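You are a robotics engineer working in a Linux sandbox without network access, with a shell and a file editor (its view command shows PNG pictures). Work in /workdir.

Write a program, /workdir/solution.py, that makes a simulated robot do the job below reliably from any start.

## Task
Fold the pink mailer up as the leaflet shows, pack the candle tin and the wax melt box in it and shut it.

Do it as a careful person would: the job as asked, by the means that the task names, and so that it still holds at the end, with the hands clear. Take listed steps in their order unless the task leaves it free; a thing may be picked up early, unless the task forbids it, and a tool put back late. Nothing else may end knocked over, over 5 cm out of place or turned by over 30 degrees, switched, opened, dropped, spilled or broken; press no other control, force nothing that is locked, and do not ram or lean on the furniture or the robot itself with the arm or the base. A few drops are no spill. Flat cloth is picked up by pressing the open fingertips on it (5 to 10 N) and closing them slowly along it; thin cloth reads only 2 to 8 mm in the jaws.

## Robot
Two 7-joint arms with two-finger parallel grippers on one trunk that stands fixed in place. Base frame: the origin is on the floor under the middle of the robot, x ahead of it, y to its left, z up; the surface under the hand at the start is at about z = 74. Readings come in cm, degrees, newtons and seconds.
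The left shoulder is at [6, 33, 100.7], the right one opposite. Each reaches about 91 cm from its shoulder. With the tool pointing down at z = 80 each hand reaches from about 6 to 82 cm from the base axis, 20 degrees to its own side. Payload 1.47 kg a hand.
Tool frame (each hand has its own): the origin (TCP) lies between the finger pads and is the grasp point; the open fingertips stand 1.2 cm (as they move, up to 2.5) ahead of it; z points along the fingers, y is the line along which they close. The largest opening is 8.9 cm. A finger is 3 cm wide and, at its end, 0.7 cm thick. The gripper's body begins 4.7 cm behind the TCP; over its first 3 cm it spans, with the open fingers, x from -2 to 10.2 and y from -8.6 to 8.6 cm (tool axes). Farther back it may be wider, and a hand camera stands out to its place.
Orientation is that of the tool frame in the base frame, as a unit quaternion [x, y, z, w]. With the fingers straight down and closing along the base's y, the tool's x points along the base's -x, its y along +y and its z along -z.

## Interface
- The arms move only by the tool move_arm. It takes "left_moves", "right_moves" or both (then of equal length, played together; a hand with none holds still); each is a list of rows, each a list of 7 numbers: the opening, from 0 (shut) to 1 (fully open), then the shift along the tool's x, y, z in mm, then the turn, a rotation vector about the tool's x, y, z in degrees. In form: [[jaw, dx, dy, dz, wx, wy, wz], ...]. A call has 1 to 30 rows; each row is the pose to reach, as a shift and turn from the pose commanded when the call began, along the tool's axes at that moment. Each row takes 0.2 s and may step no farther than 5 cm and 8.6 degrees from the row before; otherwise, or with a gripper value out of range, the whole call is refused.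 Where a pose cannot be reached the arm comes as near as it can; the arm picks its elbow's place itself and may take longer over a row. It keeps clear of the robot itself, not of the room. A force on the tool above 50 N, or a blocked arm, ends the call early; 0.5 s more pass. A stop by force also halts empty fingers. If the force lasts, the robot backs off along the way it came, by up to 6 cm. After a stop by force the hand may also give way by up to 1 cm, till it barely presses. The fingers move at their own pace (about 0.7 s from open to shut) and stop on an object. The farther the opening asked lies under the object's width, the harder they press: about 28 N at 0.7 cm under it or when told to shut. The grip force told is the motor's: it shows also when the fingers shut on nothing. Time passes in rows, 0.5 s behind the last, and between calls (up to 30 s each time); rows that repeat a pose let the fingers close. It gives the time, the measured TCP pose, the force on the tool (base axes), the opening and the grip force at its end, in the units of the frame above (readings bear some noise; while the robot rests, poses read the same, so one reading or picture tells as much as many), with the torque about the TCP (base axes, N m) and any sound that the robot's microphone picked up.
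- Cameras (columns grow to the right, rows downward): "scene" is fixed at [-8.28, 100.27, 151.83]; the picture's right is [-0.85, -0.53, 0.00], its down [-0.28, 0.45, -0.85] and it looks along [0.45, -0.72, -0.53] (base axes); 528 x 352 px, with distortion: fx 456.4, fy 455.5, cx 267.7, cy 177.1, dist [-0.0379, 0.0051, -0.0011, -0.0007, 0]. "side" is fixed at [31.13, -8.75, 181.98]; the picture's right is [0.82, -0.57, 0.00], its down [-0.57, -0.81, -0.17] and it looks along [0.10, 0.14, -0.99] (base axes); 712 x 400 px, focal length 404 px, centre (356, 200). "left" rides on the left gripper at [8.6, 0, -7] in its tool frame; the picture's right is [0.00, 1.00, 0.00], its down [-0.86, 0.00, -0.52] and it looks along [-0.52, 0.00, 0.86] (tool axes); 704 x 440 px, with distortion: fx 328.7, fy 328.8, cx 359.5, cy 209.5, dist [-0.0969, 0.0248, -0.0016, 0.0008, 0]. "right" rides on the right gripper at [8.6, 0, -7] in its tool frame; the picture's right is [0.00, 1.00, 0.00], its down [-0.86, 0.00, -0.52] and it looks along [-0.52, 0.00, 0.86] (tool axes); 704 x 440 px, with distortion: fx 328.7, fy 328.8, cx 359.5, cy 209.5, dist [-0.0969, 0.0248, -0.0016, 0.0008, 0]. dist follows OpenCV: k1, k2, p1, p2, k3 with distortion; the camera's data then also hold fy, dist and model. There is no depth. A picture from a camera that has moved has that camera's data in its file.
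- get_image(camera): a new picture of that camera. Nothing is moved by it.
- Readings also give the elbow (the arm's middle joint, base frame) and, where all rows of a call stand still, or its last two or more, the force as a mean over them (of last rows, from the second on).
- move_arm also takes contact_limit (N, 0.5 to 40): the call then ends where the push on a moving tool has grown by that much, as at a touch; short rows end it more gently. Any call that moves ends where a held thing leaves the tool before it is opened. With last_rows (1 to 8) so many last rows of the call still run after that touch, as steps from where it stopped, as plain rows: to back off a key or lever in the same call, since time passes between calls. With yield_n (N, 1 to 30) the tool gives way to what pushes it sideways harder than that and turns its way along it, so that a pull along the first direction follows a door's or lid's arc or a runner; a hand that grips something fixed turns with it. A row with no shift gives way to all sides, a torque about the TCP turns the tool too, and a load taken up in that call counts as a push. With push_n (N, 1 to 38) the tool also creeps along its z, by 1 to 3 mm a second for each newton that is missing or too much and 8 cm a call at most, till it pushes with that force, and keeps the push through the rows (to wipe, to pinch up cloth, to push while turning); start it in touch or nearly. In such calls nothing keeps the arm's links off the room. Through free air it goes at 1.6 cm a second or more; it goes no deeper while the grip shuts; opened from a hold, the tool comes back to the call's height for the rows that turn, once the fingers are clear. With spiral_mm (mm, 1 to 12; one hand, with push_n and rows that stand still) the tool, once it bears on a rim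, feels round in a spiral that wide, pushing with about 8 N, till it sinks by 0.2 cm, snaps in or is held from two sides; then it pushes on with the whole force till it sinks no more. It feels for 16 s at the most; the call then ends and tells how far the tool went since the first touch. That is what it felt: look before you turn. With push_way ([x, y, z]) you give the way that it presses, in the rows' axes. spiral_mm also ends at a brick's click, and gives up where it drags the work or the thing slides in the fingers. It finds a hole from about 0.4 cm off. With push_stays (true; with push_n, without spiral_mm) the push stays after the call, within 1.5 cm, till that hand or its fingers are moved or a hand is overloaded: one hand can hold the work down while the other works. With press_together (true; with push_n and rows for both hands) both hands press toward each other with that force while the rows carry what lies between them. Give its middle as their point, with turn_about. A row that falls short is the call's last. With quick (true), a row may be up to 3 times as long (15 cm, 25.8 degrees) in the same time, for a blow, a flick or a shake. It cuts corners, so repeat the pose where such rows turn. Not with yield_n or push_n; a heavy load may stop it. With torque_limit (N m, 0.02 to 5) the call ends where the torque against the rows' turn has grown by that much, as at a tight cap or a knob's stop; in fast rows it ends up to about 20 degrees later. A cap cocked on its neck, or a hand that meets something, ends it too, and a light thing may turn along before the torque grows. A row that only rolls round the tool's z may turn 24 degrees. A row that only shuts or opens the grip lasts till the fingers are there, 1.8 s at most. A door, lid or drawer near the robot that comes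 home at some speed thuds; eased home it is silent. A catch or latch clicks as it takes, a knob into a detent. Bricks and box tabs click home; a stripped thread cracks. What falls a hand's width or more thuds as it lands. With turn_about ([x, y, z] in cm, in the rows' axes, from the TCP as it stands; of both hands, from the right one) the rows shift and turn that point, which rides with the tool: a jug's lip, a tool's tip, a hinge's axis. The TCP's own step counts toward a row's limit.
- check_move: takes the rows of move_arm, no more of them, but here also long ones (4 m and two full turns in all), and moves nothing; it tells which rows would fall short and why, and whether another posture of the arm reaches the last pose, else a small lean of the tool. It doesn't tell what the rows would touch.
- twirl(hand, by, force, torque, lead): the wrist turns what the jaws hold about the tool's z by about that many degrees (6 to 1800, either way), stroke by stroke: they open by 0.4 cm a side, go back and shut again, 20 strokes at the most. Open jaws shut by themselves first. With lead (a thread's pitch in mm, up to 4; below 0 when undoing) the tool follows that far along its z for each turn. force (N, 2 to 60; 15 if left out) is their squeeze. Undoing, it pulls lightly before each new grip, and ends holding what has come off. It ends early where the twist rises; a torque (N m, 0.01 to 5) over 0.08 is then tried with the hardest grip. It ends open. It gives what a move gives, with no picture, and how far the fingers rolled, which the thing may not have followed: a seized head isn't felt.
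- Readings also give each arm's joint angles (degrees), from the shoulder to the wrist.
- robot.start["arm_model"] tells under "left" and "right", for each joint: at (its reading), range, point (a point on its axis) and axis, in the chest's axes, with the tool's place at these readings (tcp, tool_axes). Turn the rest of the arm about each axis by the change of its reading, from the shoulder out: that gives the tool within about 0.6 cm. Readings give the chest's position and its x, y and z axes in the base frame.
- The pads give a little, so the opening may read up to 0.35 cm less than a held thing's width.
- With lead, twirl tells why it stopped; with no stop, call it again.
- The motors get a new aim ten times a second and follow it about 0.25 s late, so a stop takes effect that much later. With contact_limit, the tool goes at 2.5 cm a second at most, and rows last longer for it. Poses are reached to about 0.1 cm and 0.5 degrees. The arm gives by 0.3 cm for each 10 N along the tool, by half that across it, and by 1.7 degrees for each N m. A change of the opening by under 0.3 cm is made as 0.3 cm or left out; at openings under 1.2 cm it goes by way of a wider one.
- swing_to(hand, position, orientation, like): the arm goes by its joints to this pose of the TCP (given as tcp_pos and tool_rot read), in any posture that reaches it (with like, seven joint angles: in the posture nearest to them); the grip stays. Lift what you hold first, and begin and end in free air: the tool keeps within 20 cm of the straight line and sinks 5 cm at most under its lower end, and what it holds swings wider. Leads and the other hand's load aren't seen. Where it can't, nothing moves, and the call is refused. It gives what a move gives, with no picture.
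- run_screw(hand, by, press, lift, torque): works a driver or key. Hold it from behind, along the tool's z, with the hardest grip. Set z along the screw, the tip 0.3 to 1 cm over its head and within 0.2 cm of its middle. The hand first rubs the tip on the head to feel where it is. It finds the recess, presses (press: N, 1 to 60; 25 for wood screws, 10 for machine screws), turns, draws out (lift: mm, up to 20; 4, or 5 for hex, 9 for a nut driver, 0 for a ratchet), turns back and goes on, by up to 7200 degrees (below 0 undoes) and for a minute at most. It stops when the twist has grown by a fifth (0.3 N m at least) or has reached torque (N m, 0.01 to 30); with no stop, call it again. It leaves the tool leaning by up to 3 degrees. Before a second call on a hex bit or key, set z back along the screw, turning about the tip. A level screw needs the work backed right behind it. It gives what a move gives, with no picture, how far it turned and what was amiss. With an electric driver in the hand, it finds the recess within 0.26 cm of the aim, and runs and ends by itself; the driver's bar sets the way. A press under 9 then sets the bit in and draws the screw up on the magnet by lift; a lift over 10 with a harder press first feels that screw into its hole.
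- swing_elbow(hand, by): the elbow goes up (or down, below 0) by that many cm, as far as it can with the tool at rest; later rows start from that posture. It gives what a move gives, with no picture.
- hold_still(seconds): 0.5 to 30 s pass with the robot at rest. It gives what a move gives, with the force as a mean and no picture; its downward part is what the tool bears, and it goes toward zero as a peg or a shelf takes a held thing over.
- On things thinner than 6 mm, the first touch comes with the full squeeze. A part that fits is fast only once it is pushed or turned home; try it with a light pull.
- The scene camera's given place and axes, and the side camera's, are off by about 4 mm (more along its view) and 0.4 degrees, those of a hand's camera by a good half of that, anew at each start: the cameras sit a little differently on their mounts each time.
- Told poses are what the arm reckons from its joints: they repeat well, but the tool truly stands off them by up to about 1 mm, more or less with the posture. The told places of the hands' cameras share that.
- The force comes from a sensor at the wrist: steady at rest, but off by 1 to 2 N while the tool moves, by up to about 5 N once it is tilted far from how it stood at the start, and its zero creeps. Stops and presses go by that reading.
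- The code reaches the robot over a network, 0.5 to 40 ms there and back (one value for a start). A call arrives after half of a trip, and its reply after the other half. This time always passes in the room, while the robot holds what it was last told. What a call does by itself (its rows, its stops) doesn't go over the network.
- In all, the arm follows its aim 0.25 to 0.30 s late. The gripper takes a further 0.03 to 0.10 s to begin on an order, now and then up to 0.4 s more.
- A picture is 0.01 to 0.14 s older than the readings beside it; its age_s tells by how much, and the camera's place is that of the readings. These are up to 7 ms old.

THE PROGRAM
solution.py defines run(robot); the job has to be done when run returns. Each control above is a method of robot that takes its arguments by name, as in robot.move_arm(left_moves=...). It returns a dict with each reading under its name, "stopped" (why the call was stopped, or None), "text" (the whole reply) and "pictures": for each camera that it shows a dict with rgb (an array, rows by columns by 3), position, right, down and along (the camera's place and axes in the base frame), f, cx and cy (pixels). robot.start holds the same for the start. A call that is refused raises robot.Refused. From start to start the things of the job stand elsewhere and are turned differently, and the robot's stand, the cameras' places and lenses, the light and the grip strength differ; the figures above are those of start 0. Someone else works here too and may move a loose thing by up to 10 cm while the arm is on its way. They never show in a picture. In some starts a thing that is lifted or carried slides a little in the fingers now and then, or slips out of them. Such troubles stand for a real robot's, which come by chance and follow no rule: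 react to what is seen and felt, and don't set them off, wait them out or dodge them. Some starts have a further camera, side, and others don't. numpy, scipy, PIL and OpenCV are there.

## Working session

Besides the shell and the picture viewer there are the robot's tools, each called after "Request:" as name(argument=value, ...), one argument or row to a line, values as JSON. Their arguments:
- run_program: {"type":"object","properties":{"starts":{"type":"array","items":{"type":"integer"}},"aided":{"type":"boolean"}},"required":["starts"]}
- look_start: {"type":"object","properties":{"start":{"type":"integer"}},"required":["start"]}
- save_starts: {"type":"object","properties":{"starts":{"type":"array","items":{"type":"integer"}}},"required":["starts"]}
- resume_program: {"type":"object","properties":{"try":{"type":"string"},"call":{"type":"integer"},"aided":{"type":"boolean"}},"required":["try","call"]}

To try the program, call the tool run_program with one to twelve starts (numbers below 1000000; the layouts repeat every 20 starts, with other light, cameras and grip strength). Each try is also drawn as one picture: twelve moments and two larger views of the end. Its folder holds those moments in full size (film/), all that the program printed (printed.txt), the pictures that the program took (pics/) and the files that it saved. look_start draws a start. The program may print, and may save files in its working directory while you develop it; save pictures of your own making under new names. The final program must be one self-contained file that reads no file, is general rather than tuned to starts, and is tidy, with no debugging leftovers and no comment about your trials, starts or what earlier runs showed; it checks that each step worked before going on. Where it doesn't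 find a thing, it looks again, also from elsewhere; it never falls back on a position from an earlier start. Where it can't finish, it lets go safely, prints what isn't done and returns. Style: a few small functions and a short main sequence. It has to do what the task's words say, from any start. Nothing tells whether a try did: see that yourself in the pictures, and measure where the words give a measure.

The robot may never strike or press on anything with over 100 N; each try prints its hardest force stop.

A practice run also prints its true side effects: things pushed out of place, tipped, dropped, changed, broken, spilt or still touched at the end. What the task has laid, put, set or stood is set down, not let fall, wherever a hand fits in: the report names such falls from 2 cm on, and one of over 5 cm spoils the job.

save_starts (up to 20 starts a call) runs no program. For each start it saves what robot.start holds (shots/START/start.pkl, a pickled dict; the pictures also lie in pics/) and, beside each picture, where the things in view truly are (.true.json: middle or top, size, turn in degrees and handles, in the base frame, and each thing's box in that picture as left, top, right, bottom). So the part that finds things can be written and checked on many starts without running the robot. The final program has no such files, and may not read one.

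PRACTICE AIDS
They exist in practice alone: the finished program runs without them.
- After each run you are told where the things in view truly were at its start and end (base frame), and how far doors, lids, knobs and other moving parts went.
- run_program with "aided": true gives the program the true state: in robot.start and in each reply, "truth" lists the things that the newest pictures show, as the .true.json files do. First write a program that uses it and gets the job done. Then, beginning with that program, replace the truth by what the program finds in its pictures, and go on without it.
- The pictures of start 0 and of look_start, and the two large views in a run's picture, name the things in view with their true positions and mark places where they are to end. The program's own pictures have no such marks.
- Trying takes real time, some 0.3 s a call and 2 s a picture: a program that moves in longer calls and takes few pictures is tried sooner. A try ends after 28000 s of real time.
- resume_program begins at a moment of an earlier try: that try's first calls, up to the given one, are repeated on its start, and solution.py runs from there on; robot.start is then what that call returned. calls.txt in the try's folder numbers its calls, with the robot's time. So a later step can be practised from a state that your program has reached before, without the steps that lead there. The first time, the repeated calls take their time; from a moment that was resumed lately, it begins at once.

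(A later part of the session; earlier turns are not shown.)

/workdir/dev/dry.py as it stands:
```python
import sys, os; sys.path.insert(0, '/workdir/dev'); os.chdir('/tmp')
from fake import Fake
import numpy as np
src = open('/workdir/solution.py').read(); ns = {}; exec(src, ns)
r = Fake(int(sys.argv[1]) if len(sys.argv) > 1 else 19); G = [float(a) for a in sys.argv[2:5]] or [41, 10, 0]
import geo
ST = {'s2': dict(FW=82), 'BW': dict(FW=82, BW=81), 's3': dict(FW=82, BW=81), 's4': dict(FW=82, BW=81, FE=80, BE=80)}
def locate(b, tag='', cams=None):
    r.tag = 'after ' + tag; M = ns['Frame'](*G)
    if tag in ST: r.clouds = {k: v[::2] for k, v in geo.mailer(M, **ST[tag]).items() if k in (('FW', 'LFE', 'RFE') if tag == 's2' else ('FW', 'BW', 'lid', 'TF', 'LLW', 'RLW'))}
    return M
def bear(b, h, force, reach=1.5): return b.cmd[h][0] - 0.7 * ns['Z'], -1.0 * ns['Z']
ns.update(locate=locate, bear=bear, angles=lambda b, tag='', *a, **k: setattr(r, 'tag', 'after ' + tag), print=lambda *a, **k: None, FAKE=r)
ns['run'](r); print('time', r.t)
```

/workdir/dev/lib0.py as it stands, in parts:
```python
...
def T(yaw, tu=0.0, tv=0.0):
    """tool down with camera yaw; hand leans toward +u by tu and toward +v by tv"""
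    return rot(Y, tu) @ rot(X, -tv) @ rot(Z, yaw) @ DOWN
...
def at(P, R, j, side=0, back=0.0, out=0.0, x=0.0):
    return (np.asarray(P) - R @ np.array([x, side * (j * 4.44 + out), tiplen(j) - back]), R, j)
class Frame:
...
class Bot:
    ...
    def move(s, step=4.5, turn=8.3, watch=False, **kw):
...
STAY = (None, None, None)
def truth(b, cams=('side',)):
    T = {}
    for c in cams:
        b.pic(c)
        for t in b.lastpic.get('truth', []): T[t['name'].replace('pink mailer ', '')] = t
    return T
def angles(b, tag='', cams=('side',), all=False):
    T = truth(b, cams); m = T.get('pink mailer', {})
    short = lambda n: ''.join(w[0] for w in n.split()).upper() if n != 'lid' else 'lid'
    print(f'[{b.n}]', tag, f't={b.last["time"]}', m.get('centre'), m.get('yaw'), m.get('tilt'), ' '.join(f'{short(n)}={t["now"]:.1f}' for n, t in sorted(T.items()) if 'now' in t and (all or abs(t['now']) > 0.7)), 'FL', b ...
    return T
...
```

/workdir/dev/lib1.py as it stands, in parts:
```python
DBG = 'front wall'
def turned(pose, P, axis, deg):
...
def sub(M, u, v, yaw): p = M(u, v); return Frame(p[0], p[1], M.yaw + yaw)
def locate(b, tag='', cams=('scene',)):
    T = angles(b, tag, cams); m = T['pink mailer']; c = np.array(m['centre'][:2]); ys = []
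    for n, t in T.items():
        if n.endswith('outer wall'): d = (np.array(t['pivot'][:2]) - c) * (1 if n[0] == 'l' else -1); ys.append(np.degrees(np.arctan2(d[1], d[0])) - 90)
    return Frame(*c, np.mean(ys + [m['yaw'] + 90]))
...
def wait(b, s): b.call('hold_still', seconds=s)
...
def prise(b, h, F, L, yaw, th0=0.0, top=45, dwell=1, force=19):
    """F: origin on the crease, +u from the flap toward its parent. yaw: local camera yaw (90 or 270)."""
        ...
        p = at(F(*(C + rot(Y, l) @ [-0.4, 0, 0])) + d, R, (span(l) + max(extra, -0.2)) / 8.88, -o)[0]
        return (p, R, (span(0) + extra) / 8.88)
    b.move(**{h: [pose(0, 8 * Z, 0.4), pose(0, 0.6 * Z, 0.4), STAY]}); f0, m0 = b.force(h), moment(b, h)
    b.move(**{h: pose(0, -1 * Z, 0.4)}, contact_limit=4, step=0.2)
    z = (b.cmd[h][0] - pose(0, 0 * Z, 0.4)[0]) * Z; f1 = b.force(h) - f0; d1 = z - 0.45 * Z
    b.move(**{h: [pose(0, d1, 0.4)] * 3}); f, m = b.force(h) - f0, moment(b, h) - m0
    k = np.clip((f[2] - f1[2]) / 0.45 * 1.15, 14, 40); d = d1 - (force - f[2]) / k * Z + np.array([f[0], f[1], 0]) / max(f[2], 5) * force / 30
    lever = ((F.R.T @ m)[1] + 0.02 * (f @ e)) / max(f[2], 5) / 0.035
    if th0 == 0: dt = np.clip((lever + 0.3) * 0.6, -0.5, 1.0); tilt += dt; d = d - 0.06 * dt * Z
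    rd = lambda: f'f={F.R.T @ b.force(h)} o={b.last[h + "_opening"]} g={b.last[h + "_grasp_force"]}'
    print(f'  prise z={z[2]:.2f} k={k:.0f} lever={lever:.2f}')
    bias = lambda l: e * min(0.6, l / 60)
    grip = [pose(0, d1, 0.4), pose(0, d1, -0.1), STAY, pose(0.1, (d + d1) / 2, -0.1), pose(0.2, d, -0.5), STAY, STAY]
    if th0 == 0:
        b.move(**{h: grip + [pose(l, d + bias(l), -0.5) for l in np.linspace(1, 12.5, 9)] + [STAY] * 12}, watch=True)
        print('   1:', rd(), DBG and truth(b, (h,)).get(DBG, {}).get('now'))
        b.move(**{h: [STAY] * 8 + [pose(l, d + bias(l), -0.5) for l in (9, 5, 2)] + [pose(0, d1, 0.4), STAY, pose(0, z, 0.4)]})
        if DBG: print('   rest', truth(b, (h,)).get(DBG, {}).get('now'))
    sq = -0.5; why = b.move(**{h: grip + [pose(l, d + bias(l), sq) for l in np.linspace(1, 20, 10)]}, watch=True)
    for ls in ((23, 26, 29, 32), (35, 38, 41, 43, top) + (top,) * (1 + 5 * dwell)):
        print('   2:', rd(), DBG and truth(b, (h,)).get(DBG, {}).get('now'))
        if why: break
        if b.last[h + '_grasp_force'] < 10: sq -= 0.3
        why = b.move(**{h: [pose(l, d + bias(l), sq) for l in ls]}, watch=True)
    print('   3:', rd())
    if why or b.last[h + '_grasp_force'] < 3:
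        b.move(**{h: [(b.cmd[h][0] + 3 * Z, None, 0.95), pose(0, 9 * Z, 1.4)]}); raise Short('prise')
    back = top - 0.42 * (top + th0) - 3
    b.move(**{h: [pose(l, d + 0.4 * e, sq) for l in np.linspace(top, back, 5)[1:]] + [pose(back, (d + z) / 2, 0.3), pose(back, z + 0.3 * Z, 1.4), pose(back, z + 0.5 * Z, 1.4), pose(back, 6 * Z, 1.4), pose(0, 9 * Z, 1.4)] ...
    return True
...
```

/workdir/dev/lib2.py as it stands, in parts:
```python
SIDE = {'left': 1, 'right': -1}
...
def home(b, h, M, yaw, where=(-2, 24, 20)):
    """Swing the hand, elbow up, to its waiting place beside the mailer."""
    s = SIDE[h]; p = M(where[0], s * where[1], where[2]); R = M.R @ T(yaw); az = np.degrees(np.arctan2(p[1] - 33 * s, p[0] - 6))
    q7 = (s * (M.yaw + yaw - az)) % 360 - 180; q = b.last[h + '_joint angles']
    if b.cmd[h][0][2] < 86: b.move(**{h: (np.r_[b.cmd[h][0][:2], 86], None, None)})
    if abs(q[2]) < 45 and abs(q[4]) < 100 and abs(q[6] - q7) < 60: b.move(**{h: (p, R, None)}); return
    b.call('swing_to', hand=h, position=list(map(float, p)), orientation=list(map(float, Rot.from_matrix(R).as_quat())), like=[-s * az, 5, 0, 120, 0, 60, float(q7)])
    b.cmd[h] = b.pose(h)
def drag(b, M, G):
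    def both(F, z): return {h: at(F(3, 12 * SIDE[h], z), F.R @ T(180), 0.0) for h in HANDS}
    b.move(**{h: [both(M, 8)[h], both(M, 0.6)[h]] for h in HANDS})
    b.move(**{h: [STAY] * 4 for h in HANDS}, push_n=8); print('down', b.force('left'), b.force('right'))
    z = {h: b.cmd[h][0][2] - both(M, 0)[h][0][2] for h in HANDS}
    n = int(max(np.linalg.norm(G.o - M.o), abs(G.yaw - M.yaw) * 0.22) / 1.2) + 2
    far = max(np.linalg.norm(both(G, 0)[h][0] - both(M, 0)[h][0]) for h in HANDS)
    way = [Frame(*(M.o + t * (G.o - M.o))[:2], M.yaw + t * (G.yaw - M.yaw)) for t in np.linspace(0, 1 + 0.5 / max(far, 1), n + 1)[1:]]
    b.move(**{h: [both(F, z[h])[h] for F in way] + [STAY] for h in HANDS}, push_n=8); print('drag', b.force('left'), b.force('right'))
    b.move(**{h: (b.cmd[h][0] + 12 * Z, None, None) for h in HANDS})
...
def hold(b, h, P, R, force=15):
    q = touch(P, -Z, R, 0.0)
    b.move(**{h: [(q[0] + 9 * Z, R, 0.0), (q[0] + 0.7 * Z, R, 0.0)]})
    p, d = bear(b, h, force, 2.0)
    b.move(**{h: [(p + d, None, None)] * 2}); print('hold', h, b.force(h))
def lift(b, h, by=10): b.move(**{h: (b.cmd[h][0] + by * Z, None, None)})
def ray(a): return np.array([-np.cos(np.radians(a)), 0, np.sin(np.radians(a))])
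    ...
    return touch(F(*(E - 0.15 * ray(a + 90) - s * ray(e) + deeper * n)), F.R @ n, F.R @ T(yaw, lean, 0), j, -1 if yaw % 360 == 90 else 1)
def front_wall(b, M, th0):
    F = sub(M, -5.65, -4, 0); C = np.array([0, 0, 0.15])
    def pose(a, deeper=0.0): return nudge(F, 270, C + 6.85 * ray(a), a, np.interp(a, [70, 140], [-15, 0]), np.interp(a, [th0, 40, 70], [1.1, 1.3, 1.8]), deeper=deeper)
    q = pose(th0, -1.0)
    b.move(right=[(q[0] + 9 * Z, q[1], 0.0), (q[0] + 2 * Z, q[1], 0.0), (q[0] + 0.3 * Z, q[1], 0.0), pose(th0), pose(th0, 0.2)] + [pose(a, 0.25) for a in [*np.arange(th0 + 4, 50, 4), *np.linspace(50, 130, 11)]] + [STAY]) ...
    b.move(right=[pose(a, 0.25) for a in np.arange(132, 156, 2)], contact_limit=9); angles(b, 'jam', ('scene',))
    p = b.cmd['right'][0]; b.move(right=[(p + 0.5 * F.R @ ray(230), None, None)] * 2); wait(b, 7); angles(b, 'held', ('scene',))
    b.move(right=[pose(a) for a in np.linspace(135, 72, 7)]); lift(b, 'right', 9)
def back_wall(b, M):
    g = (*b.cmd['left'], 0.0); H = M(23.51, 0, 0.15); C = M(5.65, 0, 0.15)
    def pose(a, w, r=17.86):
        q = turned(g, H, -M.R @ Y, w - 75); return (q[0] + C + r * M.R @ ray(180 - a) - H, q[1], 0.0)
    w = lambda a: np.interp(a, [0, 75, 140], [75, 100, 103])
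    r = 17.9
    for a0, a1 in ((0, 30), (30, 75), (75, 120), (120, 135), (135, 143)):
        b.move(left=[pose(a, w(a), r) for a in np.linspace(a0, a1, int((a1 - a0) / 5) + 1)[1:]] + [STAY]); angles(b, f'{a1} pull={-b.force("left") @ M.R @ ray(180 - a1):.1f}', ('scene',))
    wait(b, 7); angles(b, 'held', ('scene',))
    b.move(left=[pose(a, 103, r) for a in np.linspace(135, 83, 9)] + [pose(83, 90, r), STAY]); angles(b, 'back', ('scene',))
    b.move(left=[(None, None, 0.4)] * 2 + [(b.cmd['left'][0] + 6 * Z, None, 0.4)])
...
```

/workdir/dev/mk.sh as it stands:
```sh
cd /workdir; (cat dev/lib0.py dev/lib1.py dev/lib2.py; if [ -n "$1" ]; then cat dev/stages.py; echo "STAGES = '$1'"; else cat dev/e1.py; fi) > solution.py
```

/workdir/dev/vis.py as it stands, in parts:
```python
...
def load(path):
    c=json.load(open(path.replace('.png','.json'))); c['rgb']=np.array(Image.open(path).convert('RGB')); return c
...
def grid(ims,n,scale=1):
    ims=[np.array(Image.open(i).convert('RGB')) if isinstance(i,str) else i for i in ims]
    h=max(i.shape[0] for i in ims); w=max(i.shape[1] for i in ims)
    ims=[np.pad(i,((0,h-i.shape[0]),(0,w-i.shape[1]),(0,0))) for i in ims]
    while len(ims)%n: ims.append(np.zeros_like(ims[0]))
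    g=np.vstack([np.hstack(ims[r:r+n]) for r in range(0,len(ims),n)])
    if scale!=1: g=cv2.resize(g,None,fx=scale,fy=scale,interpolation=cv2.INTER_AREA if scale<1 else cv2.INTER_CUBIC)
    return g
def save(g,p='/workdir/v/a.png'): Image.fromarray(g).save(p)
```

```bash
cd /workdir; python3 - <<'E'
s=open('dev/lib2.py').read()
a=s.index('def front_wall'); b=s.index('def back_wall')
s=s[:a]+'''def front_wall(b, M):
    F = sub(M, -5.65, -3.2, 0); R = F.R @ T(270, -22, 0); C = np.array([0, 0, 0.15])
    def pose(a, deeper=0.0):
        s = np.interp(a, [0, 40], [2.0, 1.6]); P = C + (deeper - 0.15) * ray(a + 90)
        if a < 68: return at(F(*(P + 6.85 * ray(a))), R, 0.5, -1, back=s, out=-deeper * (a < 45))
        return at(F(*(P + (6.85 - s) * ray(a))), R, 0.5, -1)
    q = pose(0); out = -F.R @ X
    b.move(right=[(q[0] + 2.2 * out + 9 * Z, R, 0.5), (q[0] + 2.2 * out, R, 0.5), (q[0] + 0.5 * out, R, 0.5)] + [pose(a, 0.2) for a in [*np.arange(0, 50, 5), *np.linspace(50, 130, 10)]] + [STAY]); angles(b, '130', ('scene',))
    b.move(right=[pose(a, 0.2) for a in np.arange(132, 150, 2)], contact_limit=7); angles(b, 'jam', ('scene',))
    p = b.cmd['right'][0]; b.move(right=[(p + 0.3 * F.R @ ray(230), None, None)] * 2); wait(b, 7); angles(b, 'held', ('scene',))
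    b.move(right=[pose(a) for a in np.linspace(130, 70, 7)]); lift(b, 'right', 9)
'''+s[b:]
s=s.replace("at(F(3, 12 * SIDE[h], z), F.R @ T(180), 0.0)","at(F(u, 12 * SIDE[h], z), F.R @ T(180), 0.0)").replace("def drag(b, M, G):\n","def drag(b, M, G):\n    u = np.clip(44 - (M.o[0] + G.o[0]) / 2, 0, 9)\n")
s=s.replace("1 + 0.5 / max(far, 1)","1 + 1.0 / max(far, 1)")
open('dev/lib2.py','w').write(s)
s=open('dev/stages.py').read()
a=s.index('def s0'); b=s.index('def s2')
s=s[:a]+'''EDGE = {42.1: 25, 40.6: 30}
def s0(b):
    M = locate(b, 'start'); edge = EDGE.get(round(M.o[0], 1), 20); G = Frame(np.clip(41, edge + 6.5, edge + 10.3), 10, 0)
    home(b, 'right', M, -180, (7, 16, 14)); home(b, 'left', M, 180, (7, 14, 14))
    drag(b, M, G); M = locate(b, 'dragged')
    home(b, 'left', M, 180, (6, 16, 14)); home(b, 'right', M, -90, (-10, 8, 14))
    hold(b, 'left', M(3.5, 6, 0.3), M.R @ T(180, 0, 38)); front_wall(b, M); lift(b, 'left'); M = locate(b, 'FW')
def s1(b):
    M = locate(b, 's1'); G = Frame(41, 10, 0)
    if M.o[0] < 39:
        home(b, 'left', M, 180, (7, 14, 14)); home(b, 'right', M, -180, (7, 16, 14)); drag(b, M, G)
    home(b, 'right', G, -180, (-4, 42, 28)); M = locate(b, 'dragged')
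    home(b, "left", M, 180, (0, 16, 14)); prise(b, "left", sub(M, 0, 16.91, -90), 6.74, 270); M = locate(b, 'L inner')
    prise(b, 'left', sub(M, 0, -16.91, 90), 6.74, 90); M = locate(b, 'R inner')
'''+s[b:]
open('dev/stages.py','w').write(s)
s=open('dev/lib1.py').read()
a=s.index("    if th0 == 0:\n        b.move(**{h: grip"); b=s.index("    sq = -0.5; why")
s=s[:a]+s[b:]
s=s.replace("DBG = 'front wall'","DBG = ''").replace("        print('   2:', rd(), DBG and truth(b, (h,)).get(DBG, {}).get('now'))\n","        out += f' g={b.last[h + \"_grasp_force\"]}'\n").replace("print(f'  prise z={z[2]:.2f} k={k:.0f} lever={lever:.2f}')","out = f'  prise z={z[2]:.2f} k={k:.0f} lever={lever:.2f}'").replace("print('   3:', rd())","print(out, rd())")
open('dev/lib1.py','w').write(s)
E
python3 - <<'E'
import json,glob
for s in range(20):
    t={x['name']:x for f in glob.glob(f'/workdir/shots/{s}/pics/*.true.json') for x in json.load(open(f))['things']}
    g=lambda n: tuple(t[n]['centre'][:2]) if n in t else None
    print(s,g('pink mailer'),t['pink mailer']['yaw']+90,'tin',g('candle tin'),'wax',g('wax melt box'),'candle',g('red pillar candle'))
E
sh dev/mk.sh 0123; python3 dev/dry.py 19 30.3 10 0 | head -20
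```

```text
0 (34.8, 12.0) -12.0 tin (42.7, -19.0) wax (35.7, -30.7) candle None
1 (37.1, 20.9) 32.0 tin (31.9, -3.4) wax (61.8, 5.3) candle (35.9, -29.0)
2 (37.0, 17.2) -34.0 tin (37.6, -17.4) wax (57.3, -11.2) candle None
3 (33.7, 13.7) -17.0 tin (28.4, -18.3) wax (37.5, -13.2) candle None
4 (39.5, 19.5) -28.0 tin (46.0, -11.5) wax (53.5, -22.2) candle None
5 (42.3, 14.7) 22.0 tin (46.0, -13.8) wax (36.0, -8.9) candle None
6 (38.9, 25.4) -38.0 tin (39.2, -11.4) wax (50.3, -7.8) candle (35.9, -34.0)
7 (34.7, 5.0) 5.0 tin (47.1, -19.7) wax (33.5, -30.1) candle (35.9, -49.0)
8 (32.7, 17.1) 6.0 tin (36.3, -13.2) wax (52.3, -5.0) candle None
9 (39.6, 17.5) 3.0 tin (43.9, -16.3) wax (65.0, -4.6) candle (35.9, -34.0)
10 (44.6, 2.1) -4.0 tin (60.6, -27.4) wax (62.7, -16.9) candle None
11 (36.4, 23.0) 20.0 tin (57.9, 8.4) wax (51.4, -16.0) candle None
12 (36.9, 20.5) 13.0 tin (30.8, -1.6) wax (34.6, -19.0) candle None
13 (37.6, 18.8) 16.0 tin (58.3, -2.2) wax (31.1, -21.4) candle None
14 (41.7, 26.0) 14.0 tin (58.6, -13.1) wax (48.6, -10.5) candle None
15 (53.4, 21.4) 4.0 tin (53.7, -14.2) wax (66.3, -24.4) candle (50.9, -39.0)
16 (33.8, 10.5) -10.0 tin (31.8, -26.0) wax (43.0, -22.6) candle (30.9, -44.0)
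17 (41.7, 15.8) 30.0 tin (46.8, -12.0) wax (61.0, -11.0) candle None
18 (34.2, 26.0) -5.0 tin (46.3, 1.1) wax (31.0, -9.4) candle (35.9, -29.0)
19 (42.1, 11.2) 8.0 tin (33.5, -20.5) wax (53.2, -18.7) candle (35.9, -34.0)
   !8 after dragged t=22 hands 3.7 palm2
   !9 after 130 t=24 hands 2.4 palm2
   !10 after jam t=25 hands 2.8 palm2
   !11 after held t=34 hands 3.8 palm2
   !37 after s2 t=85 hands -4.4 wrist
   !38 after s2 t=86 hands -4.4 wrist
   !71 after back ear t=173 left j4 margin 6
   !77 after front ear t=196 right UNREACH 0.8@22; right j7 margin 0
   !78 after ear t=204 right UNREACH 0.8@0; right j7 margin 0
   !79 after back ear t=209 right UNREACH 2.3@2; right j4 margin 0
   !80 after ear t=217 right j7 margin 4
time 217.79999999999995
```

Request:
run_program(
  starts=[19,16],
  aided=true,
)

```text
start 19: the program ran to its end; ended at 95 s after 54 calls; force stops 1, the hardest at 50 N; side effects: none; picture: runs/041_start19/film.png
truly, at the start (base frame, cm): pink mailer middle [42.1, 11.2, 74.1], turned -82.0 degrees; candle tin middle [33.5, -20.5, 75.3], turned -38.0 degrees; pink mailer inside top [42.5, 11.2, 74.3], turned -82.0 degrees; wax melt box middle [53.2, -18.7, 75.0], turned -15.0 degrees; grooved post middle [48.7, -44.0, 80.8], turned -90.0 degrees; lantern roof middle [59.9, -38.0, 76.7], turned -90.0 degrees; grooved post middle [44.2, -44.0, 80.8], turned -90.0 degrees; grooved post middle [39.7, -44.0, 80.8], turned -90.0 degrees; pink mailer left outer wall middle [40.3, 23.8, 74.1], turned to -0.0 degrees (shut 90.0, open 0.0); red pillar candle middle [35.9, -34.0, 77.5], turned 90.0 degrees; pink mailer left wall top middle [39.8, 27.6, 74.1], turned to 0.0 degrees (shut 90.0, open 0.0); pink mailer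 left back ear middle [49.4, 23.8, 74.1], turned to 0.0 degrees (shut 90.0, open 0.0); pink mailer left front ear middle [31.6, 21.3, 74.1], turned to -0.0 degrees (shut 90.0, open 0.0); pink mailer left inner wall middle [39.2, 31.3, 74.1], turned to 0.0 degrees (shut 90.0, open 0.0); pink mailer back wall middle [51.2, 12.5, 74.1], turned to -0.0 degrees (shut 90.0, open 0.0); post holder middle [41.9, -44.0, 75.2], turned -90.0 degrees
truly, at the end (base frame, cm): pink mailer middle [38.5, 9.9, 74.2], turned -82.0 degrees; candle tin middle [33.5, -20.5, 75.3], turned -38.0 degrees; pink mailer inside top [38.9, 9.9, 74.3], turned -82.0 degrees; wax melt box middle [53.2, -18.7, 75.0], turned -15.0 degrees; pink mailer right inner wall middle [41.2, -10.2, 74.8], turned to 11.1 degrees (shut 90.0, open 0.0); pink mailer right wall top middle [40.7, -6.6, 74.2], turned to -0.6 degrees (shut 90.0, open 0.0); pink mailer right outer wall middle [40.2, -2.8, 74.2], turned to 0.0 degrees (shut 90.0, open 0.0); pink mailer right front ear middle [33.9, -2.3, 77.4], turned to -0.7 degrees (shut 90.0, open 0.0); pink mailer right back ear middle [48.9, -0.3, 74.2], turned to 0.0 degrees (shut 90.0, open 0.0); pink mailer right lid wing middle [57.8, 1.6, 74.2], turned to 0.0 degrees (shut 90.0, open 0.0); red pillar candle middle [35.9, -34.0, 77.5], turned 90.0 degrees; pink mailer front wall middle [32.4, 9.1, 77.5], turned to 80.9 degrees (shut 90.0, open 0.0); pink mailer back wall middle [47.6, 11.1, 74.2], turned to -0.0 degrees (shut 90.0, open 0.0); grooved post middle [39.7, -44.0, 80.8], turned -90.0 degrees; grooved post middle [44.2, -44.0, 80.8], turned -90.0 degrees; grooved post middle [35.2, -44.0, 80.8], turned -90.0 degrees
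truly, parts that move: pink mailer left outer wall turns from 90 (shut) to 0 (open) degrees: -0 at the start, -0.1 to -0 on the way, 0 at the end; pink mailer left wall top turns from 90 (shut) to 0 (open) degrees: 0 at the start, -0.7 to 9 on the way, -0.7 at the end; pink mailer left back ear turns from 90 (shut) to 0 (open) degrees: 0 at the start, 0 to 0.1 on the way, 0 at the end; pink mailer left front ear turns from 90 (shut) to 0 (open) degrees: -0 at the start, -6.4 to -0 on the way, -0.7 at the end; pink mailer left inner wall turns from 90 (shut) to 0 (open) degrees: 0 at the start, 0 to 35.8 on the way, 12.1 at the end; pink mailer back wall turns from 90 (shut) to 0 (open) degrees: -0 at the start, -0 to -0 on the way, -0 at the end; pink mailer right back ear turns from 90 (shut) to 0 (open) degrees: 0 at the start, 0 to 0.1 on the way, 0 at the end; pink mailer right wall top turns from 90 (shut) to 0 (open) degrees: 0 at the start, -0.6 to 5.7 on the way, -0.6 at the end
[1] start t=0.0 [42.1, 11.2, 74.1] -82.0 0  FL [0. 0. 0.] FR [0. 0. 0.]
down [-2.15  0.69  5.96] [-2.38 -1.77  6.17]
drag [3.4 2.5 7.5] [ 3.7 -0.3  8. ]
[8] dragged t=15.2 [37.1, 10.0, 74.1] -87.0 0  FL [0.2 0.3 0.1] FR [-0.4  0.1  0.5]
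hold left [ 0.2  0.7 12.3]
[16] 130 t=31.2 [38.4, 10.0, 74.1] -82.0 0 FW=115.0 RFE=1.2 FL [ 5.8  0.9 11.1] FR [-3.   1.   2.5]
[18] jam t=33.6 [38.4, 10.0, 74.1] -82.0 0 FW=134.9 LFE=-0.9 RFE=-0.9 FL [ 5.7  0.6 11.2] FR [-3.1  1.8  4.4]
[21] held t=42.1 [38.4, 10.0, 74.1] -82.0 0 FW=138.1 LFE=-6.4 RFE=-6.4 FL [ 5.57  0.83 11.08] FR [-4.38  0.92  5.45]
[25] FW t=46.3 [38.3, 10.0, 74.2] -82.0 0 FW=81.3 LFE=-0.8 RFE=-0.8 FL [ 1.1  0.5 -0.1] FR [ 0.   0.1 -0.5]
== stage 0 ends at call 25
[26] s1 t=46.3 [38.3, 10.0, 74.2] -82.0 0 FW=81.3 LFE=-0.8 RFE=-0.8 FL [ 1.1  0.5 -0.1] FR [ 0.   0.1 -0.5]
down [-2.33  1.08  6.89] [-2.46 -2.06  6.48]
  # 32 stopped in row 3 (left hand): the force on the tool passed its limit at 50 N (the readings are from after the stop); 
drag [ 0.1 -0.1 -0.1] [0.  0.  0.3]
[35] dragged t=59.5 [38.6, 10.0, 74.2] -82.0 0 FW=81.2 LFE=-0.8 FL [ 0.2  0.1 -0.5] FR [ 0.1  0.2 -0.2]
  prise z=-0.03 k=26 lever=-0.09 g=14.1 g=14.5 f=[-5.56 -0.12 11.86] o=6.75 g=8.3
[44] L inner t=76.2 [38.8, 9.1, 74.2] -82.0 0 FW=81.1 LIW=12.1 FL [-0.1  0.3  0.1] FR [-0.2  0.1 -0.4]
  prise z=-0.02 k=14 lever=-0.48 g=12.5 g=11.1 f=[-4.82 -2.07 12.72] o=6.85 g=10.4
[52] R inner t=93.3 [38.5, 9.9, 74.2] -82.0 0 FW=80.9 RIW=11.1 FL [0.  0.2 0.1] FR [-0.2 -0.1  0. ]
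== stage 1 ends at call 52
[53] s2 t=93.3 [38.5, 9.9, 74.2] -82.0 0 FW=80.9 RIW=11.1 FL [0.  0.2 0.1] FR [-0.2 -0.1  0. ]
  # 54 right hand out of reach, approached as far as the arm can: row 4 (row 4: the arm would meet the other arm; short by 3.5 cm and 1.0 degrees)
 t=94.7 left p=[ 41.75 -11.32  84.31] F=[ 0.3  3.9 -2.7] open=8.45 g=0.0 q=[ 36  29  18 100 -11  54  67]
 t=94.7 right p=[ 41.47 -21.68  95.75] F=[-0.3 -3.4  2.3] open=0.0 g=23.2 q=[ 24 -18  -6 137  -2  61  14]
SHORT right err [-2.62 -6.11  3.75] 3.0

start 16: the program ran to its end; ended at 73 s after 42 calls; force stops 0; side effects: none; picture: runs/041_start16/film.png
truly, at the start (base frame, cm): pink mailer middle [33.8, 10.5, 74.1], turned -100.0 degrees; candle tin middle [31.8, -26.0, 75.3], turned 49.0 degrees; pink mailer inside top [34.2, 10.4, 74.3], turned -100.0 degrees; wax melt box middle [43.0, -22.6, 75.0], turned -169.0 degrees; pink mailer left back ear middle [44.7, 20.2, 74.1], turned to 0.0 degrees (shut 90.0, open 0.0); pink mailer back wall middle [42.8, 8.9, 74.1], turned to -0.0 degrees (shut 90.0, open 0.0); pink mailer left outer wall middle [36.1, 23.1, 74.1], turned to -0.0 degrees (shut 90.0, open 0.0); pink mailer left lid wing middle [53.5, 17.8, 74.1], turned to 0.0 degrees (shut 90.0, open 0.0); pink mailer left wall top middle [36.8, 26.8, 74.1], turned to 0.0 degrees (shut 90.0, open 0.0); pink mailer lid middle [51.6, 7.3, 74.1], turned to -0.0 degrees (shut 90.0, open 0.0); pink mailer right inner wall middle [30.2, -9.5, 74.1], turned to 0.0 degrees (shut 90.0, open 0.0); pink mailer left inner wall middle [37.5, 30.5, 74.1], turned to 0.0 degrees (shut 90.0, open 0.0); red pillar candle middle [30.9, -44.0, 77.5], turned 90.0 degrees; pink mailer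 right wall top middle [30.9, -5.8, 74.1], turned to 0.0 degrees (shut 90.0, open 0.0); pink mailer left front ear middle [27.1, 23.4, 74.1], turned to -0.0 degrees (shut 90.0, open 0.0); pink mailer right back ear middle [40.6, -2.4, 74.1], turned to 0.0 degrees (shut 90.0, open 0.0)
truly, at the end (base frame, cm): pink mailer middle [39.0, 8.8, 74.1], turned -90.0 degrees; candle tin middle [31.8, -26.0, 75.3], turned 49.0 degrees; pink mailer inside top [39.4, 8.8, 74.3], turned -90.0 degrees; wax melt box middle [43.0, -22.6, 75.0], turned -169.0 degrees; pink mailer left inner wall middle [38.9, 29.1, 74.6], turned to 8.1 degrees (shut 90.0, open 0.0); pink mailer left wall top middle [38.9, 25.4, 74.2], turned to 0.1 degrees (shut 90.0, open 0.0); pink mailer left outer wall middle [38.9, 21.6, 74.2], turned to 0.0 degrees (shut 90.0, open 0.0); pink mailer left back ear middle [47.9, 20.4, 74.2], turned to 0.0 degrees (shut 90.0, open 0.0); pink mailer left front ear middle [30.0, 20.3, 74.2], turned to 0.0 degrees (shut 90.0, open 0.0); pink mailer left lid wing middle [56.9, 19.7, 74.2], turned to 0.1 degrees (shut 90.0, open 0.0); pink mailer back wall middle [48.1, 8.9, 74.2], turned to 0.0 degrees (shut 90.0, open 0.0); pink mailer front wall middle [29.9, 8.8, 74.2], turned to 0.0 degrees (shut 90.0, open 0.0); red pillar candle middle [30.9, -44.0, 77.5], turned 90.0 degrees; pink mailer lid middle [57.0, 9.0, 74.2], turned to -0.0 degrees (shut 90.0, open 0.0); grooved post middle [34.7, -54.0, 80.8], turned -90.0 degrees; grooved post middle [39.2, -54.0, 80.8], turned -90.0 degrees
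truly, parts that move: pink mailer left back ear turns from 90 (shut) to 0 (open) degrees: 0 at the start, -0.1 to 0 on the way, 0 at the end; pink mailer back wall turns from 90 (shut) to 0 (open) degrees: -0 at the start, -0.1 to -0 on the way, 0 at the end; pink mailer left outer wall turns from 90 (shut) to 0 (open) degrees: -0 at the start, -0.2 to -0 on the way, 0 at the end; pink mailer left lid wing turns from 90 (shut) to 0 (open) degrees: 0 at the start, 0 to 0.1 on the way, 0.1 at the end; pink mailer left wall top turns from 90 (shut) to 0 (open) degrees: 0 at the start, 0 to 8.8 on the way, 0.1 at the end; pink mailer lid turns from 90 (shut) to 0 (open) degrees: -0 at the start, -0 to 0.1 on the way, -0 at the end; pink mailer right inner wall turns from 90 (shut) to 0 (open) degrees: 0 at the start, 0 to 0 on the way, 0 at the end; pink mailer left inner wall turns from 90 (shut) to 0 (open) degrees: 0 at the start, 0 to 23.9 on the way, 8.1 at the end
[1] start t=0.0 [33.8, 10.5, 74.1] -100.0 0  FL [0. 0. 0.] FR [0. 0. 0.]
down [-2.32  0.56  6.24] [-1.48 -1.88  6.61]
drag [ 4.3  0.9 10. ] [ 2.  -2.   8.6]
[8] dragged t=14.0 [31.0, 10.2, 74.1] -92.0 0  FL [ 0.1 -0.2 -0.1] FR [0.1 0.1 0. ]
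hold left [ 0.5 -0.9 12.7]
  # 15 right hand out of reach, approached as far as the arm can: row 5 (row 5: the arm would meet the robot's body; short by 0.4 cm and 0.0 degrees) | stopped in row 5 (right hand): the arm was blocked (arm
[16] 130 t=24.3 [31.1, 10.2, 74.1] -92.0 0  FL [0.7 1.5 3.2] FR [0.6 0.  1. ]
[18] jam t=31.2 [31.1, 10.2, 74.1] -92.0 0  FL [-0.3 -0.2  3.4] FR [-0.2  0.1  0.3]
[21] held t=39.7 [31.1, 10.2, 74.1] -92.0 0  FL [-0.25 -0.07  3.27] FR [-0.2  -0.09  0.22]
[25] FW t=43.8 [31.1, 10.2, 74.1] -92.0 0  FL [0.3 0.1 0. ] FR [-0.1 -0.1  0.4]
== stage 0 ends at call 25
[26] s1 t=43.8 [31.1, 10.2, 74.1] -92.0 0  FL [0.3 0.1 0. ] FR [-0.1 -0.1  0.4]
down [-2.22  0.01  6.34] [-2.13 -2.23  6.87]
drag [-4.3  0.6  8.9] [-3.6 -0.5  7.7]
[34] dragged t=57.4 [39.0, 10.0, 74.2] -90.0 0  FL [ 0.1 -0.4  0. ] FR [-0.1 -0.1  0. ]
  # 41 stopped in row 4 (left hand): the held thing left the tool; 
  prise z=-0.07 k=18 lever=-0.14 g=17.5 g=16.7 f=[-0.69 -1.3   2.7 ] o=6.6 g=0.1
SHORT prise
```

```bash
cd /workdir; grep -A2 -E "^(2|3|5|6|28|29|30|31|32) " runs/041_start19/log.txt | cut -c1-150; echo; grep -A2 -E "^(15) " runs/041_start16/log.txt | cut -c1-420; python3 - <<'E'
import pickle
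s=pickle.load(open('shots/3/start.pkl','rb')); 
for j in s['arm_model']['left']['joints'] if 'joints' in s['arm_model']['left'] else s['arm_model']['left']: print(j)
E
```

```text
2 swing_to t=4.2 []
   left p=[ 41.7   19.94 103.98] F=[0.  0.1 0.2] open=8.88 g=0.1 q=[  38  -20  -16  124   -5   75 -155]
   right p=[51.27 -3.65 88.  ] F=[ 0.1  0.2 -0.3] open=8.88 g=0.0 q=[ 33  18   0 108   0  53  25]
3 swing_to t=8.3 []
   left p=[47.09 26.05 87.92] F=[ 0.  -0.1  0. ] open=8.88 g=0.0 q=[ 15  -3  -6 136   0  47  18]
   right p=[51.29 -3.67 87.99] F=[0.2 0.2 0. ] open=8.88 g=0.0 q=[ 33  18   0 108   0  53  24]
--
5 move_arm t=11.8 []
   left p=[45.82 23.87 76.76] F=[-2.15  0.69  5.96] open=0.0 g=22.0 q=[ 11  11   2 142  -1  27  22]
   right p=[49.02  0.03 76.64] F=[-2.38 -1.77  6.17] open=0.0 g=22.3 q=[ 36  30   1 111  -1  39  30]
6 move_arm t=13.9 []
   left p=[40.32 21.85 76.78] F=[3.4 2.5 7.5] open=0.0 g=22.1 q=[ 13   4   5 152  -1  23  18]
   right p=[40.01 -2.1  76.66] F=[ 3.7 -0.3  8. ] open=0.0 g=21.3 q=[ 42  18   0 131  -1  30  44]
--
28 move_arm t=48.9 []
   left p=[43.26 24.86 88.03] F=[0.1 0.  0. ] open=0.0 g=22.8 q=[ 10 -10   3 143   1  47  20]
   right p=[30.9   6.44 91.01] F=[ 0.   0.  -0.3] open=4.4 g=0.0 q=[ 44  -3  20 134 -28  41  -9]
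29 move_arm t=51.6 []
   left p=[43.22 24.86 88.01] F=[0.1 0.1 0. ] open=0.0 g=22.8 q=[ 10 -10   3 143   1  47  20]
   right p=[47.51 -4.84 87.97] F=[-0.1  0.2 -0.4] open=4.4 g=0.0 q=[ 28  12   6 117  -2  51  28]
30 move_arm t=53.8 []
   left p=[40.88 22.55 77.1 ] F=[ 0.3  0.  -0.1] open=0.0 g=22.5 q=[ 11   4   5 151  -1  25  26]
   right p=[44.28 -1.29 77.03] F=[-0.2  0.1 -0.2] open=0.0 g=22.9 q=[ 35  23   5 122  -4  34  34]
31 move_arm t=55.1 []
   left p=[40.89 22.54 76.76] F=[-2.33  1.08  6.89] open=0.0 g=22.2 q=[ 11   5   5 151  -1  24  26]
   right p=[44.32 -1.28 76.65] F=[-2.46 -2.06  6.48] open=0.0 g=22.1 q=[ 35  24   5 122  -4  34  34]
32 move_arm t=56.1 ['stopped in row 3 (left hand): the force on the tool passed its limit at 50 N (the readings are from after the stop); the commande
   left p=[41.9  22.4  76.81] F=[ 0.1 -0.1 -0.1] open=0.0 g=22.9 q=[ 11   6   5 149  -1  25  24]
   right p=[44.51 -1.29 76.68] F=[0.  0.  0.3] open=0.0 g=21.7 q=[ 35  24   5 122  -3  34  35]

15 move_arm t=24.3 ["right hand out of reach, approached as far as the arm can: row 5 (row 5: the arm would meet the robot's body; short by 0.4 cm and 0.0 degrees)", "stopped in row 5 (right hand): the arm was blocked (arm near the robot's body); the commanded pose is now the measured one"]
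   left p=[34.92 17.61 76.43] F=[0.7 1.5 3.2] open=0.0 g=22.6 q=[ 44   4 -32 157  77  41 -60]
   right p=[18.14  7.48 82.39] F=[0.6 0.  1. ] open=4.39 g=0.1 q=[ 66   5  15 139 -37  40  22]
at
range
point
axis
slides
tcp
tool_axes
```

View /workdir/runs/041_start16/film/04_27s.png

```text
The path /workdir/runs/041_start16/film/04_27s.png does not exist. Please provide a valid path.
```

```bash
cd /workdir; ls runs/041_start16/film runs/041_start16/pics | grep png | tr '\n' ' '; python3 - <<'E'
import sys,glob; sys.path.insert(0,'dev')
from vis import *
f=sorted(glob.glob('runs/041_start16/film/*.png'))
save(grid([f[4],'shots/16/pics/'+[x for x in __import__('os').listdir('shots/16/pics') if x.endswith('side.png')][0]],2))
E
```

```text
00_0s.png 01_8s.png 02_14s.png 03_21s.png 04_31s.png 05_40s.png 06_40s.png 07_44s.png 08_55s.png 09_63s.png 10_68s.png 11_73s.png 000_left.png 000_right.png 000_scene.png 000_side.png 001_scene.png 010_scene.png 019_scene.png 022_scene.png 026_scene.png 030_scene.png 031_scene.png 041_scene.png 
```

View /workdir/v/a.png

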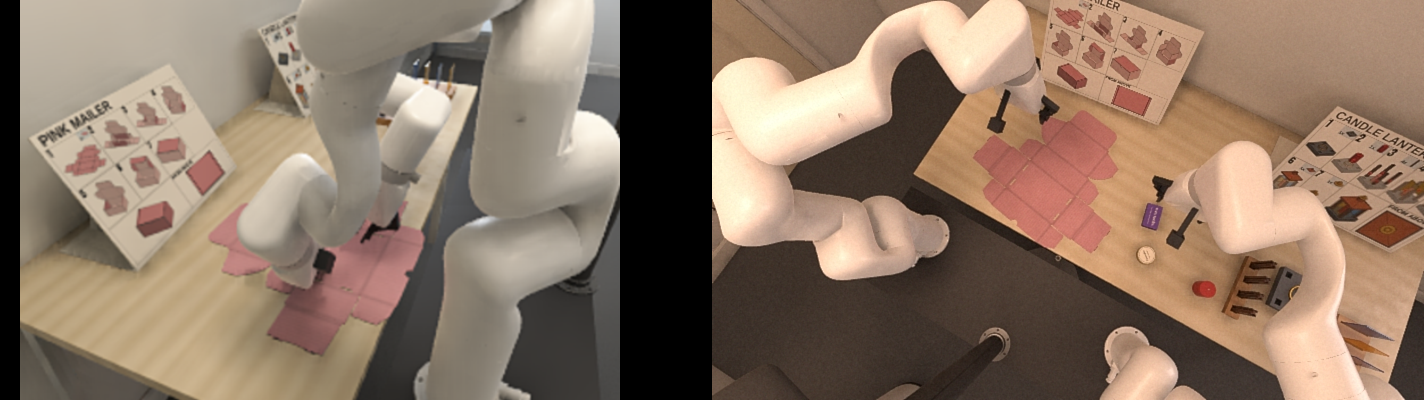

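```bash
cd /workdir; cat > dev/e1.py <<'E'
def check(b, h, poses):
    p0, R0 = b.cmd[h]
    r = b.r.check_move(**{h + '_moves': [[float(j), *map(float, 10 * R0.T @ (p - p0)), *map(float, np.degrees(Rot.from_matrix(R0.T @ R).as_rotvec()))] for p, R, j in poses]})
    return r['text'].replace('\n', ' ')[:170]
def run(robot):
    b = Bot(robot); M = Frame(30.3, 10, 0)
    for h, o, yaw, s in (('right', 'left', 270, -1), ('left', 'right', 90, 1)):
        home(b, o, M, 180, (8, 22 if o == 'left' else 16, 20)); home(b, h, M, yaw if h == 'left' else -90, (-7, 4 * -s, 18))
        for y in (-2, 3, 7, 13):
            for lean in (-22, -8):
                R = T(yaw, lean, 0)
                print(h, y, lean, check(b, h, [at([15.5, y, z], R, 0.5, s, back=2) for z in (86, 82, 78, 74)] + [at([18, y, 74], R, 0.5, s, back=2)]))
E
sh dev/mk.sh
```

```text
(no output)
```

Request:
resume_program(
  try="041_start16",
  call=8,
  aided=true,
)

```text
start 16: the program ran to its end; ended at 22 s after 20 calls; force stops 0; side effects: none; picture: runs/042_start16/film.png
truly, at the start (base frame, cm): pink mailer middle [33.8, 10.5, 74.1], turned -100.0 degrees; candle tin middle [31.8, -26.0, 75.3], turned 49.0 degrees; pink mailer inside top [34.2, 10.4, 74.3], turned -100.0 degrees; wax melt box middle [43.0, -22.6, 75.0], turned -169.0 degrees; pink mailer left back ear middle [44.7, 20.2, 74.1], turned to 0.0 degrees (shut 90.0, open 0.0); pink mailer back wall middle [42.8, 8.9, 74.1], turned to -0.0 degrees (shut 90.0, open 0.0); pink mailer left outer wall middle [36.1, 23.1, 74.1], turned to -0.0 degrees (shut 90.0, open 0.0); pink mailer left lid wing middle [53.5, 17.8, 74.1], turned to 0.0 degrees (shut 90.0, open 0.0); pink mailer left wall top middle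 [36.8, 26.8, 74.1], turned to 0.0 degrees (shut 90.0, open 0.0); pink mailer lid middle [51.6, 7.3, 74.1], turned to -0.0 degrees (shut 90.0, open 0.0); pink mailer right inner wall middle [30.2, -9.5, 74.1], turned to 0.0 degrees (shut 90.0, open 0.0); pink mailer left inner wall middle [37.5, 30.5, 74.1], turned to 0.0 degrees (shut 90.0, open 0.0); red pillar candle middle [30.9, -44.0, 77.5], turned 90.0 degrees; pink mailer right wall top middle [30.9, -5.8, 74.1], turned to 0.0 degrees (shut 90.0, open 0.0); pink mailer left front ear middle [27.1, 23.4, 74.1], turned to -0.0 degrees (shut 90.0, open 0.0); pink mailer right back ear middle [40.6, -2.4, 74.1], turned to 0.0 degrees (shut 90.0, open 0.0)
truly, at the end (base frame, cm): pink mailer middle [31.0, 10.2, 74.1], turned -92.0 degrees; candle tin middle [31.8, -26.0, 75.3], turned 49.0 degrees; pink mailer inside top [31.4, 10.2, 74.3], turned -92.0 degrees; wax melt box middle [43.0, -22.6, 75.0], turned -169.0 degrees; pink mailer front wall middle [22.0, 10.5, 74.2], turned to 0.0 degrees (shut 90.0, open 0.0); pink mailer right front ear middle [21.7, -1.0, 74.2], turned to 0.0 degrees (shut 90.0, open 0.0); pink mailer right back ear middle [39.6, -1.6, 74.2], turned to -0.0 degrees (shut 90.0, open 0.0); pink mailer right outer wall middle [30.6, -2.6, 74.2], turned to 0.0 degrees (shut 90.0, open 0.0); pink mailer right wall top middle [30.5, -6.4, 74.2], turned to 0.0 degrees (shut 90.0, open 0.0); pink mailer right inner wall middle [30.3, -10.1, 74.2], turned to 0.0 degrees (shut 90.0, open 0.0); pink mailer right lid wing middle [48.7, -1.2, 74.2], turned to 0.1 degrees (shut 90.0, open 0.0); pink mailer left front ear middle [22.5, 22.0, 74.2], turned to 0.0 degrees (shut 90.0, open 0.0); pink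 mailer back wall middle [40.2, 9.9, 74.2], turned to 0.0 degrees (shut 90.0, open 0.0); pink mailer left outer wall middle [31.5, 23.0, 74.2], turned to 0.0 degrees (shut 90.0, open 0.0); pink mailer lid middle [49.1, 9.6, 74.2], turned to -0.0 degrees (shut 90.0, open 0.0); pink mailer left wall top middle [31.6, 26.8, 74.2], turned to 0.1 degrees (shut 90.0, open 0.0)
truly, parts that move: pink mailer left back ear turns from 90 (shut) to 0 (open) degrees: 0 at the start, 0 to 0 on the way, -0 at the end; pink mailer back wall turns from 90 (shut) to 0 (open) degrees: -0 at the start, -0 to -0 on the way, 0 at the end; pink mailer left outer wall turns from 90 (shut) to 0 (open) degrees: -0 at the start, -0 to -0 on the way, 0 at the end; pink mailer left lid wing turns from 90 (shut) to 0 (open) degrees: 0 at the start, 0 to 0 on the way, 0 at the end; pink mailer left wall top turns from 90 (shut) to 0 (open) degrees: 0 at the start, 0 to 0.1 on the way, 0.1 at the end; pink mailer lid turns from 90 (shut) to 0 (open) degrees: -0 at the start, -0 to -0 on the way, -0 at the end; pink mailer right inner wall turns from 90 (shut) to 0 (open) degrees: 0 at the start, 0 to 0 on the way, 0 at the end; pink mailer left inner wall turns from 90 (shut) to 0 (open) degrees: 0 at the start, 0 to 0 on the way, 0 at the end
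right -2 -22 every row is in reach
right -2 -8 every row is in reach
right 3 -22 every row is in reach
right 3 -8 every row is in reach
right 7 -22 every row is in reach
right 7 -8 every row is in reach
right 13 -22 every row is in reach
right 13 -8 every row is in reach
left -2 -22 every row is in reach
left -2 -8 every row is in reach
left 3 -22 every row is in reach
left 3 -8 every row is in reach
left 7 -22 every row is in reach
left 7 -8 every row is in reach
left 13 -22 every row is in reach
left 13 -8 every row is in reach
```

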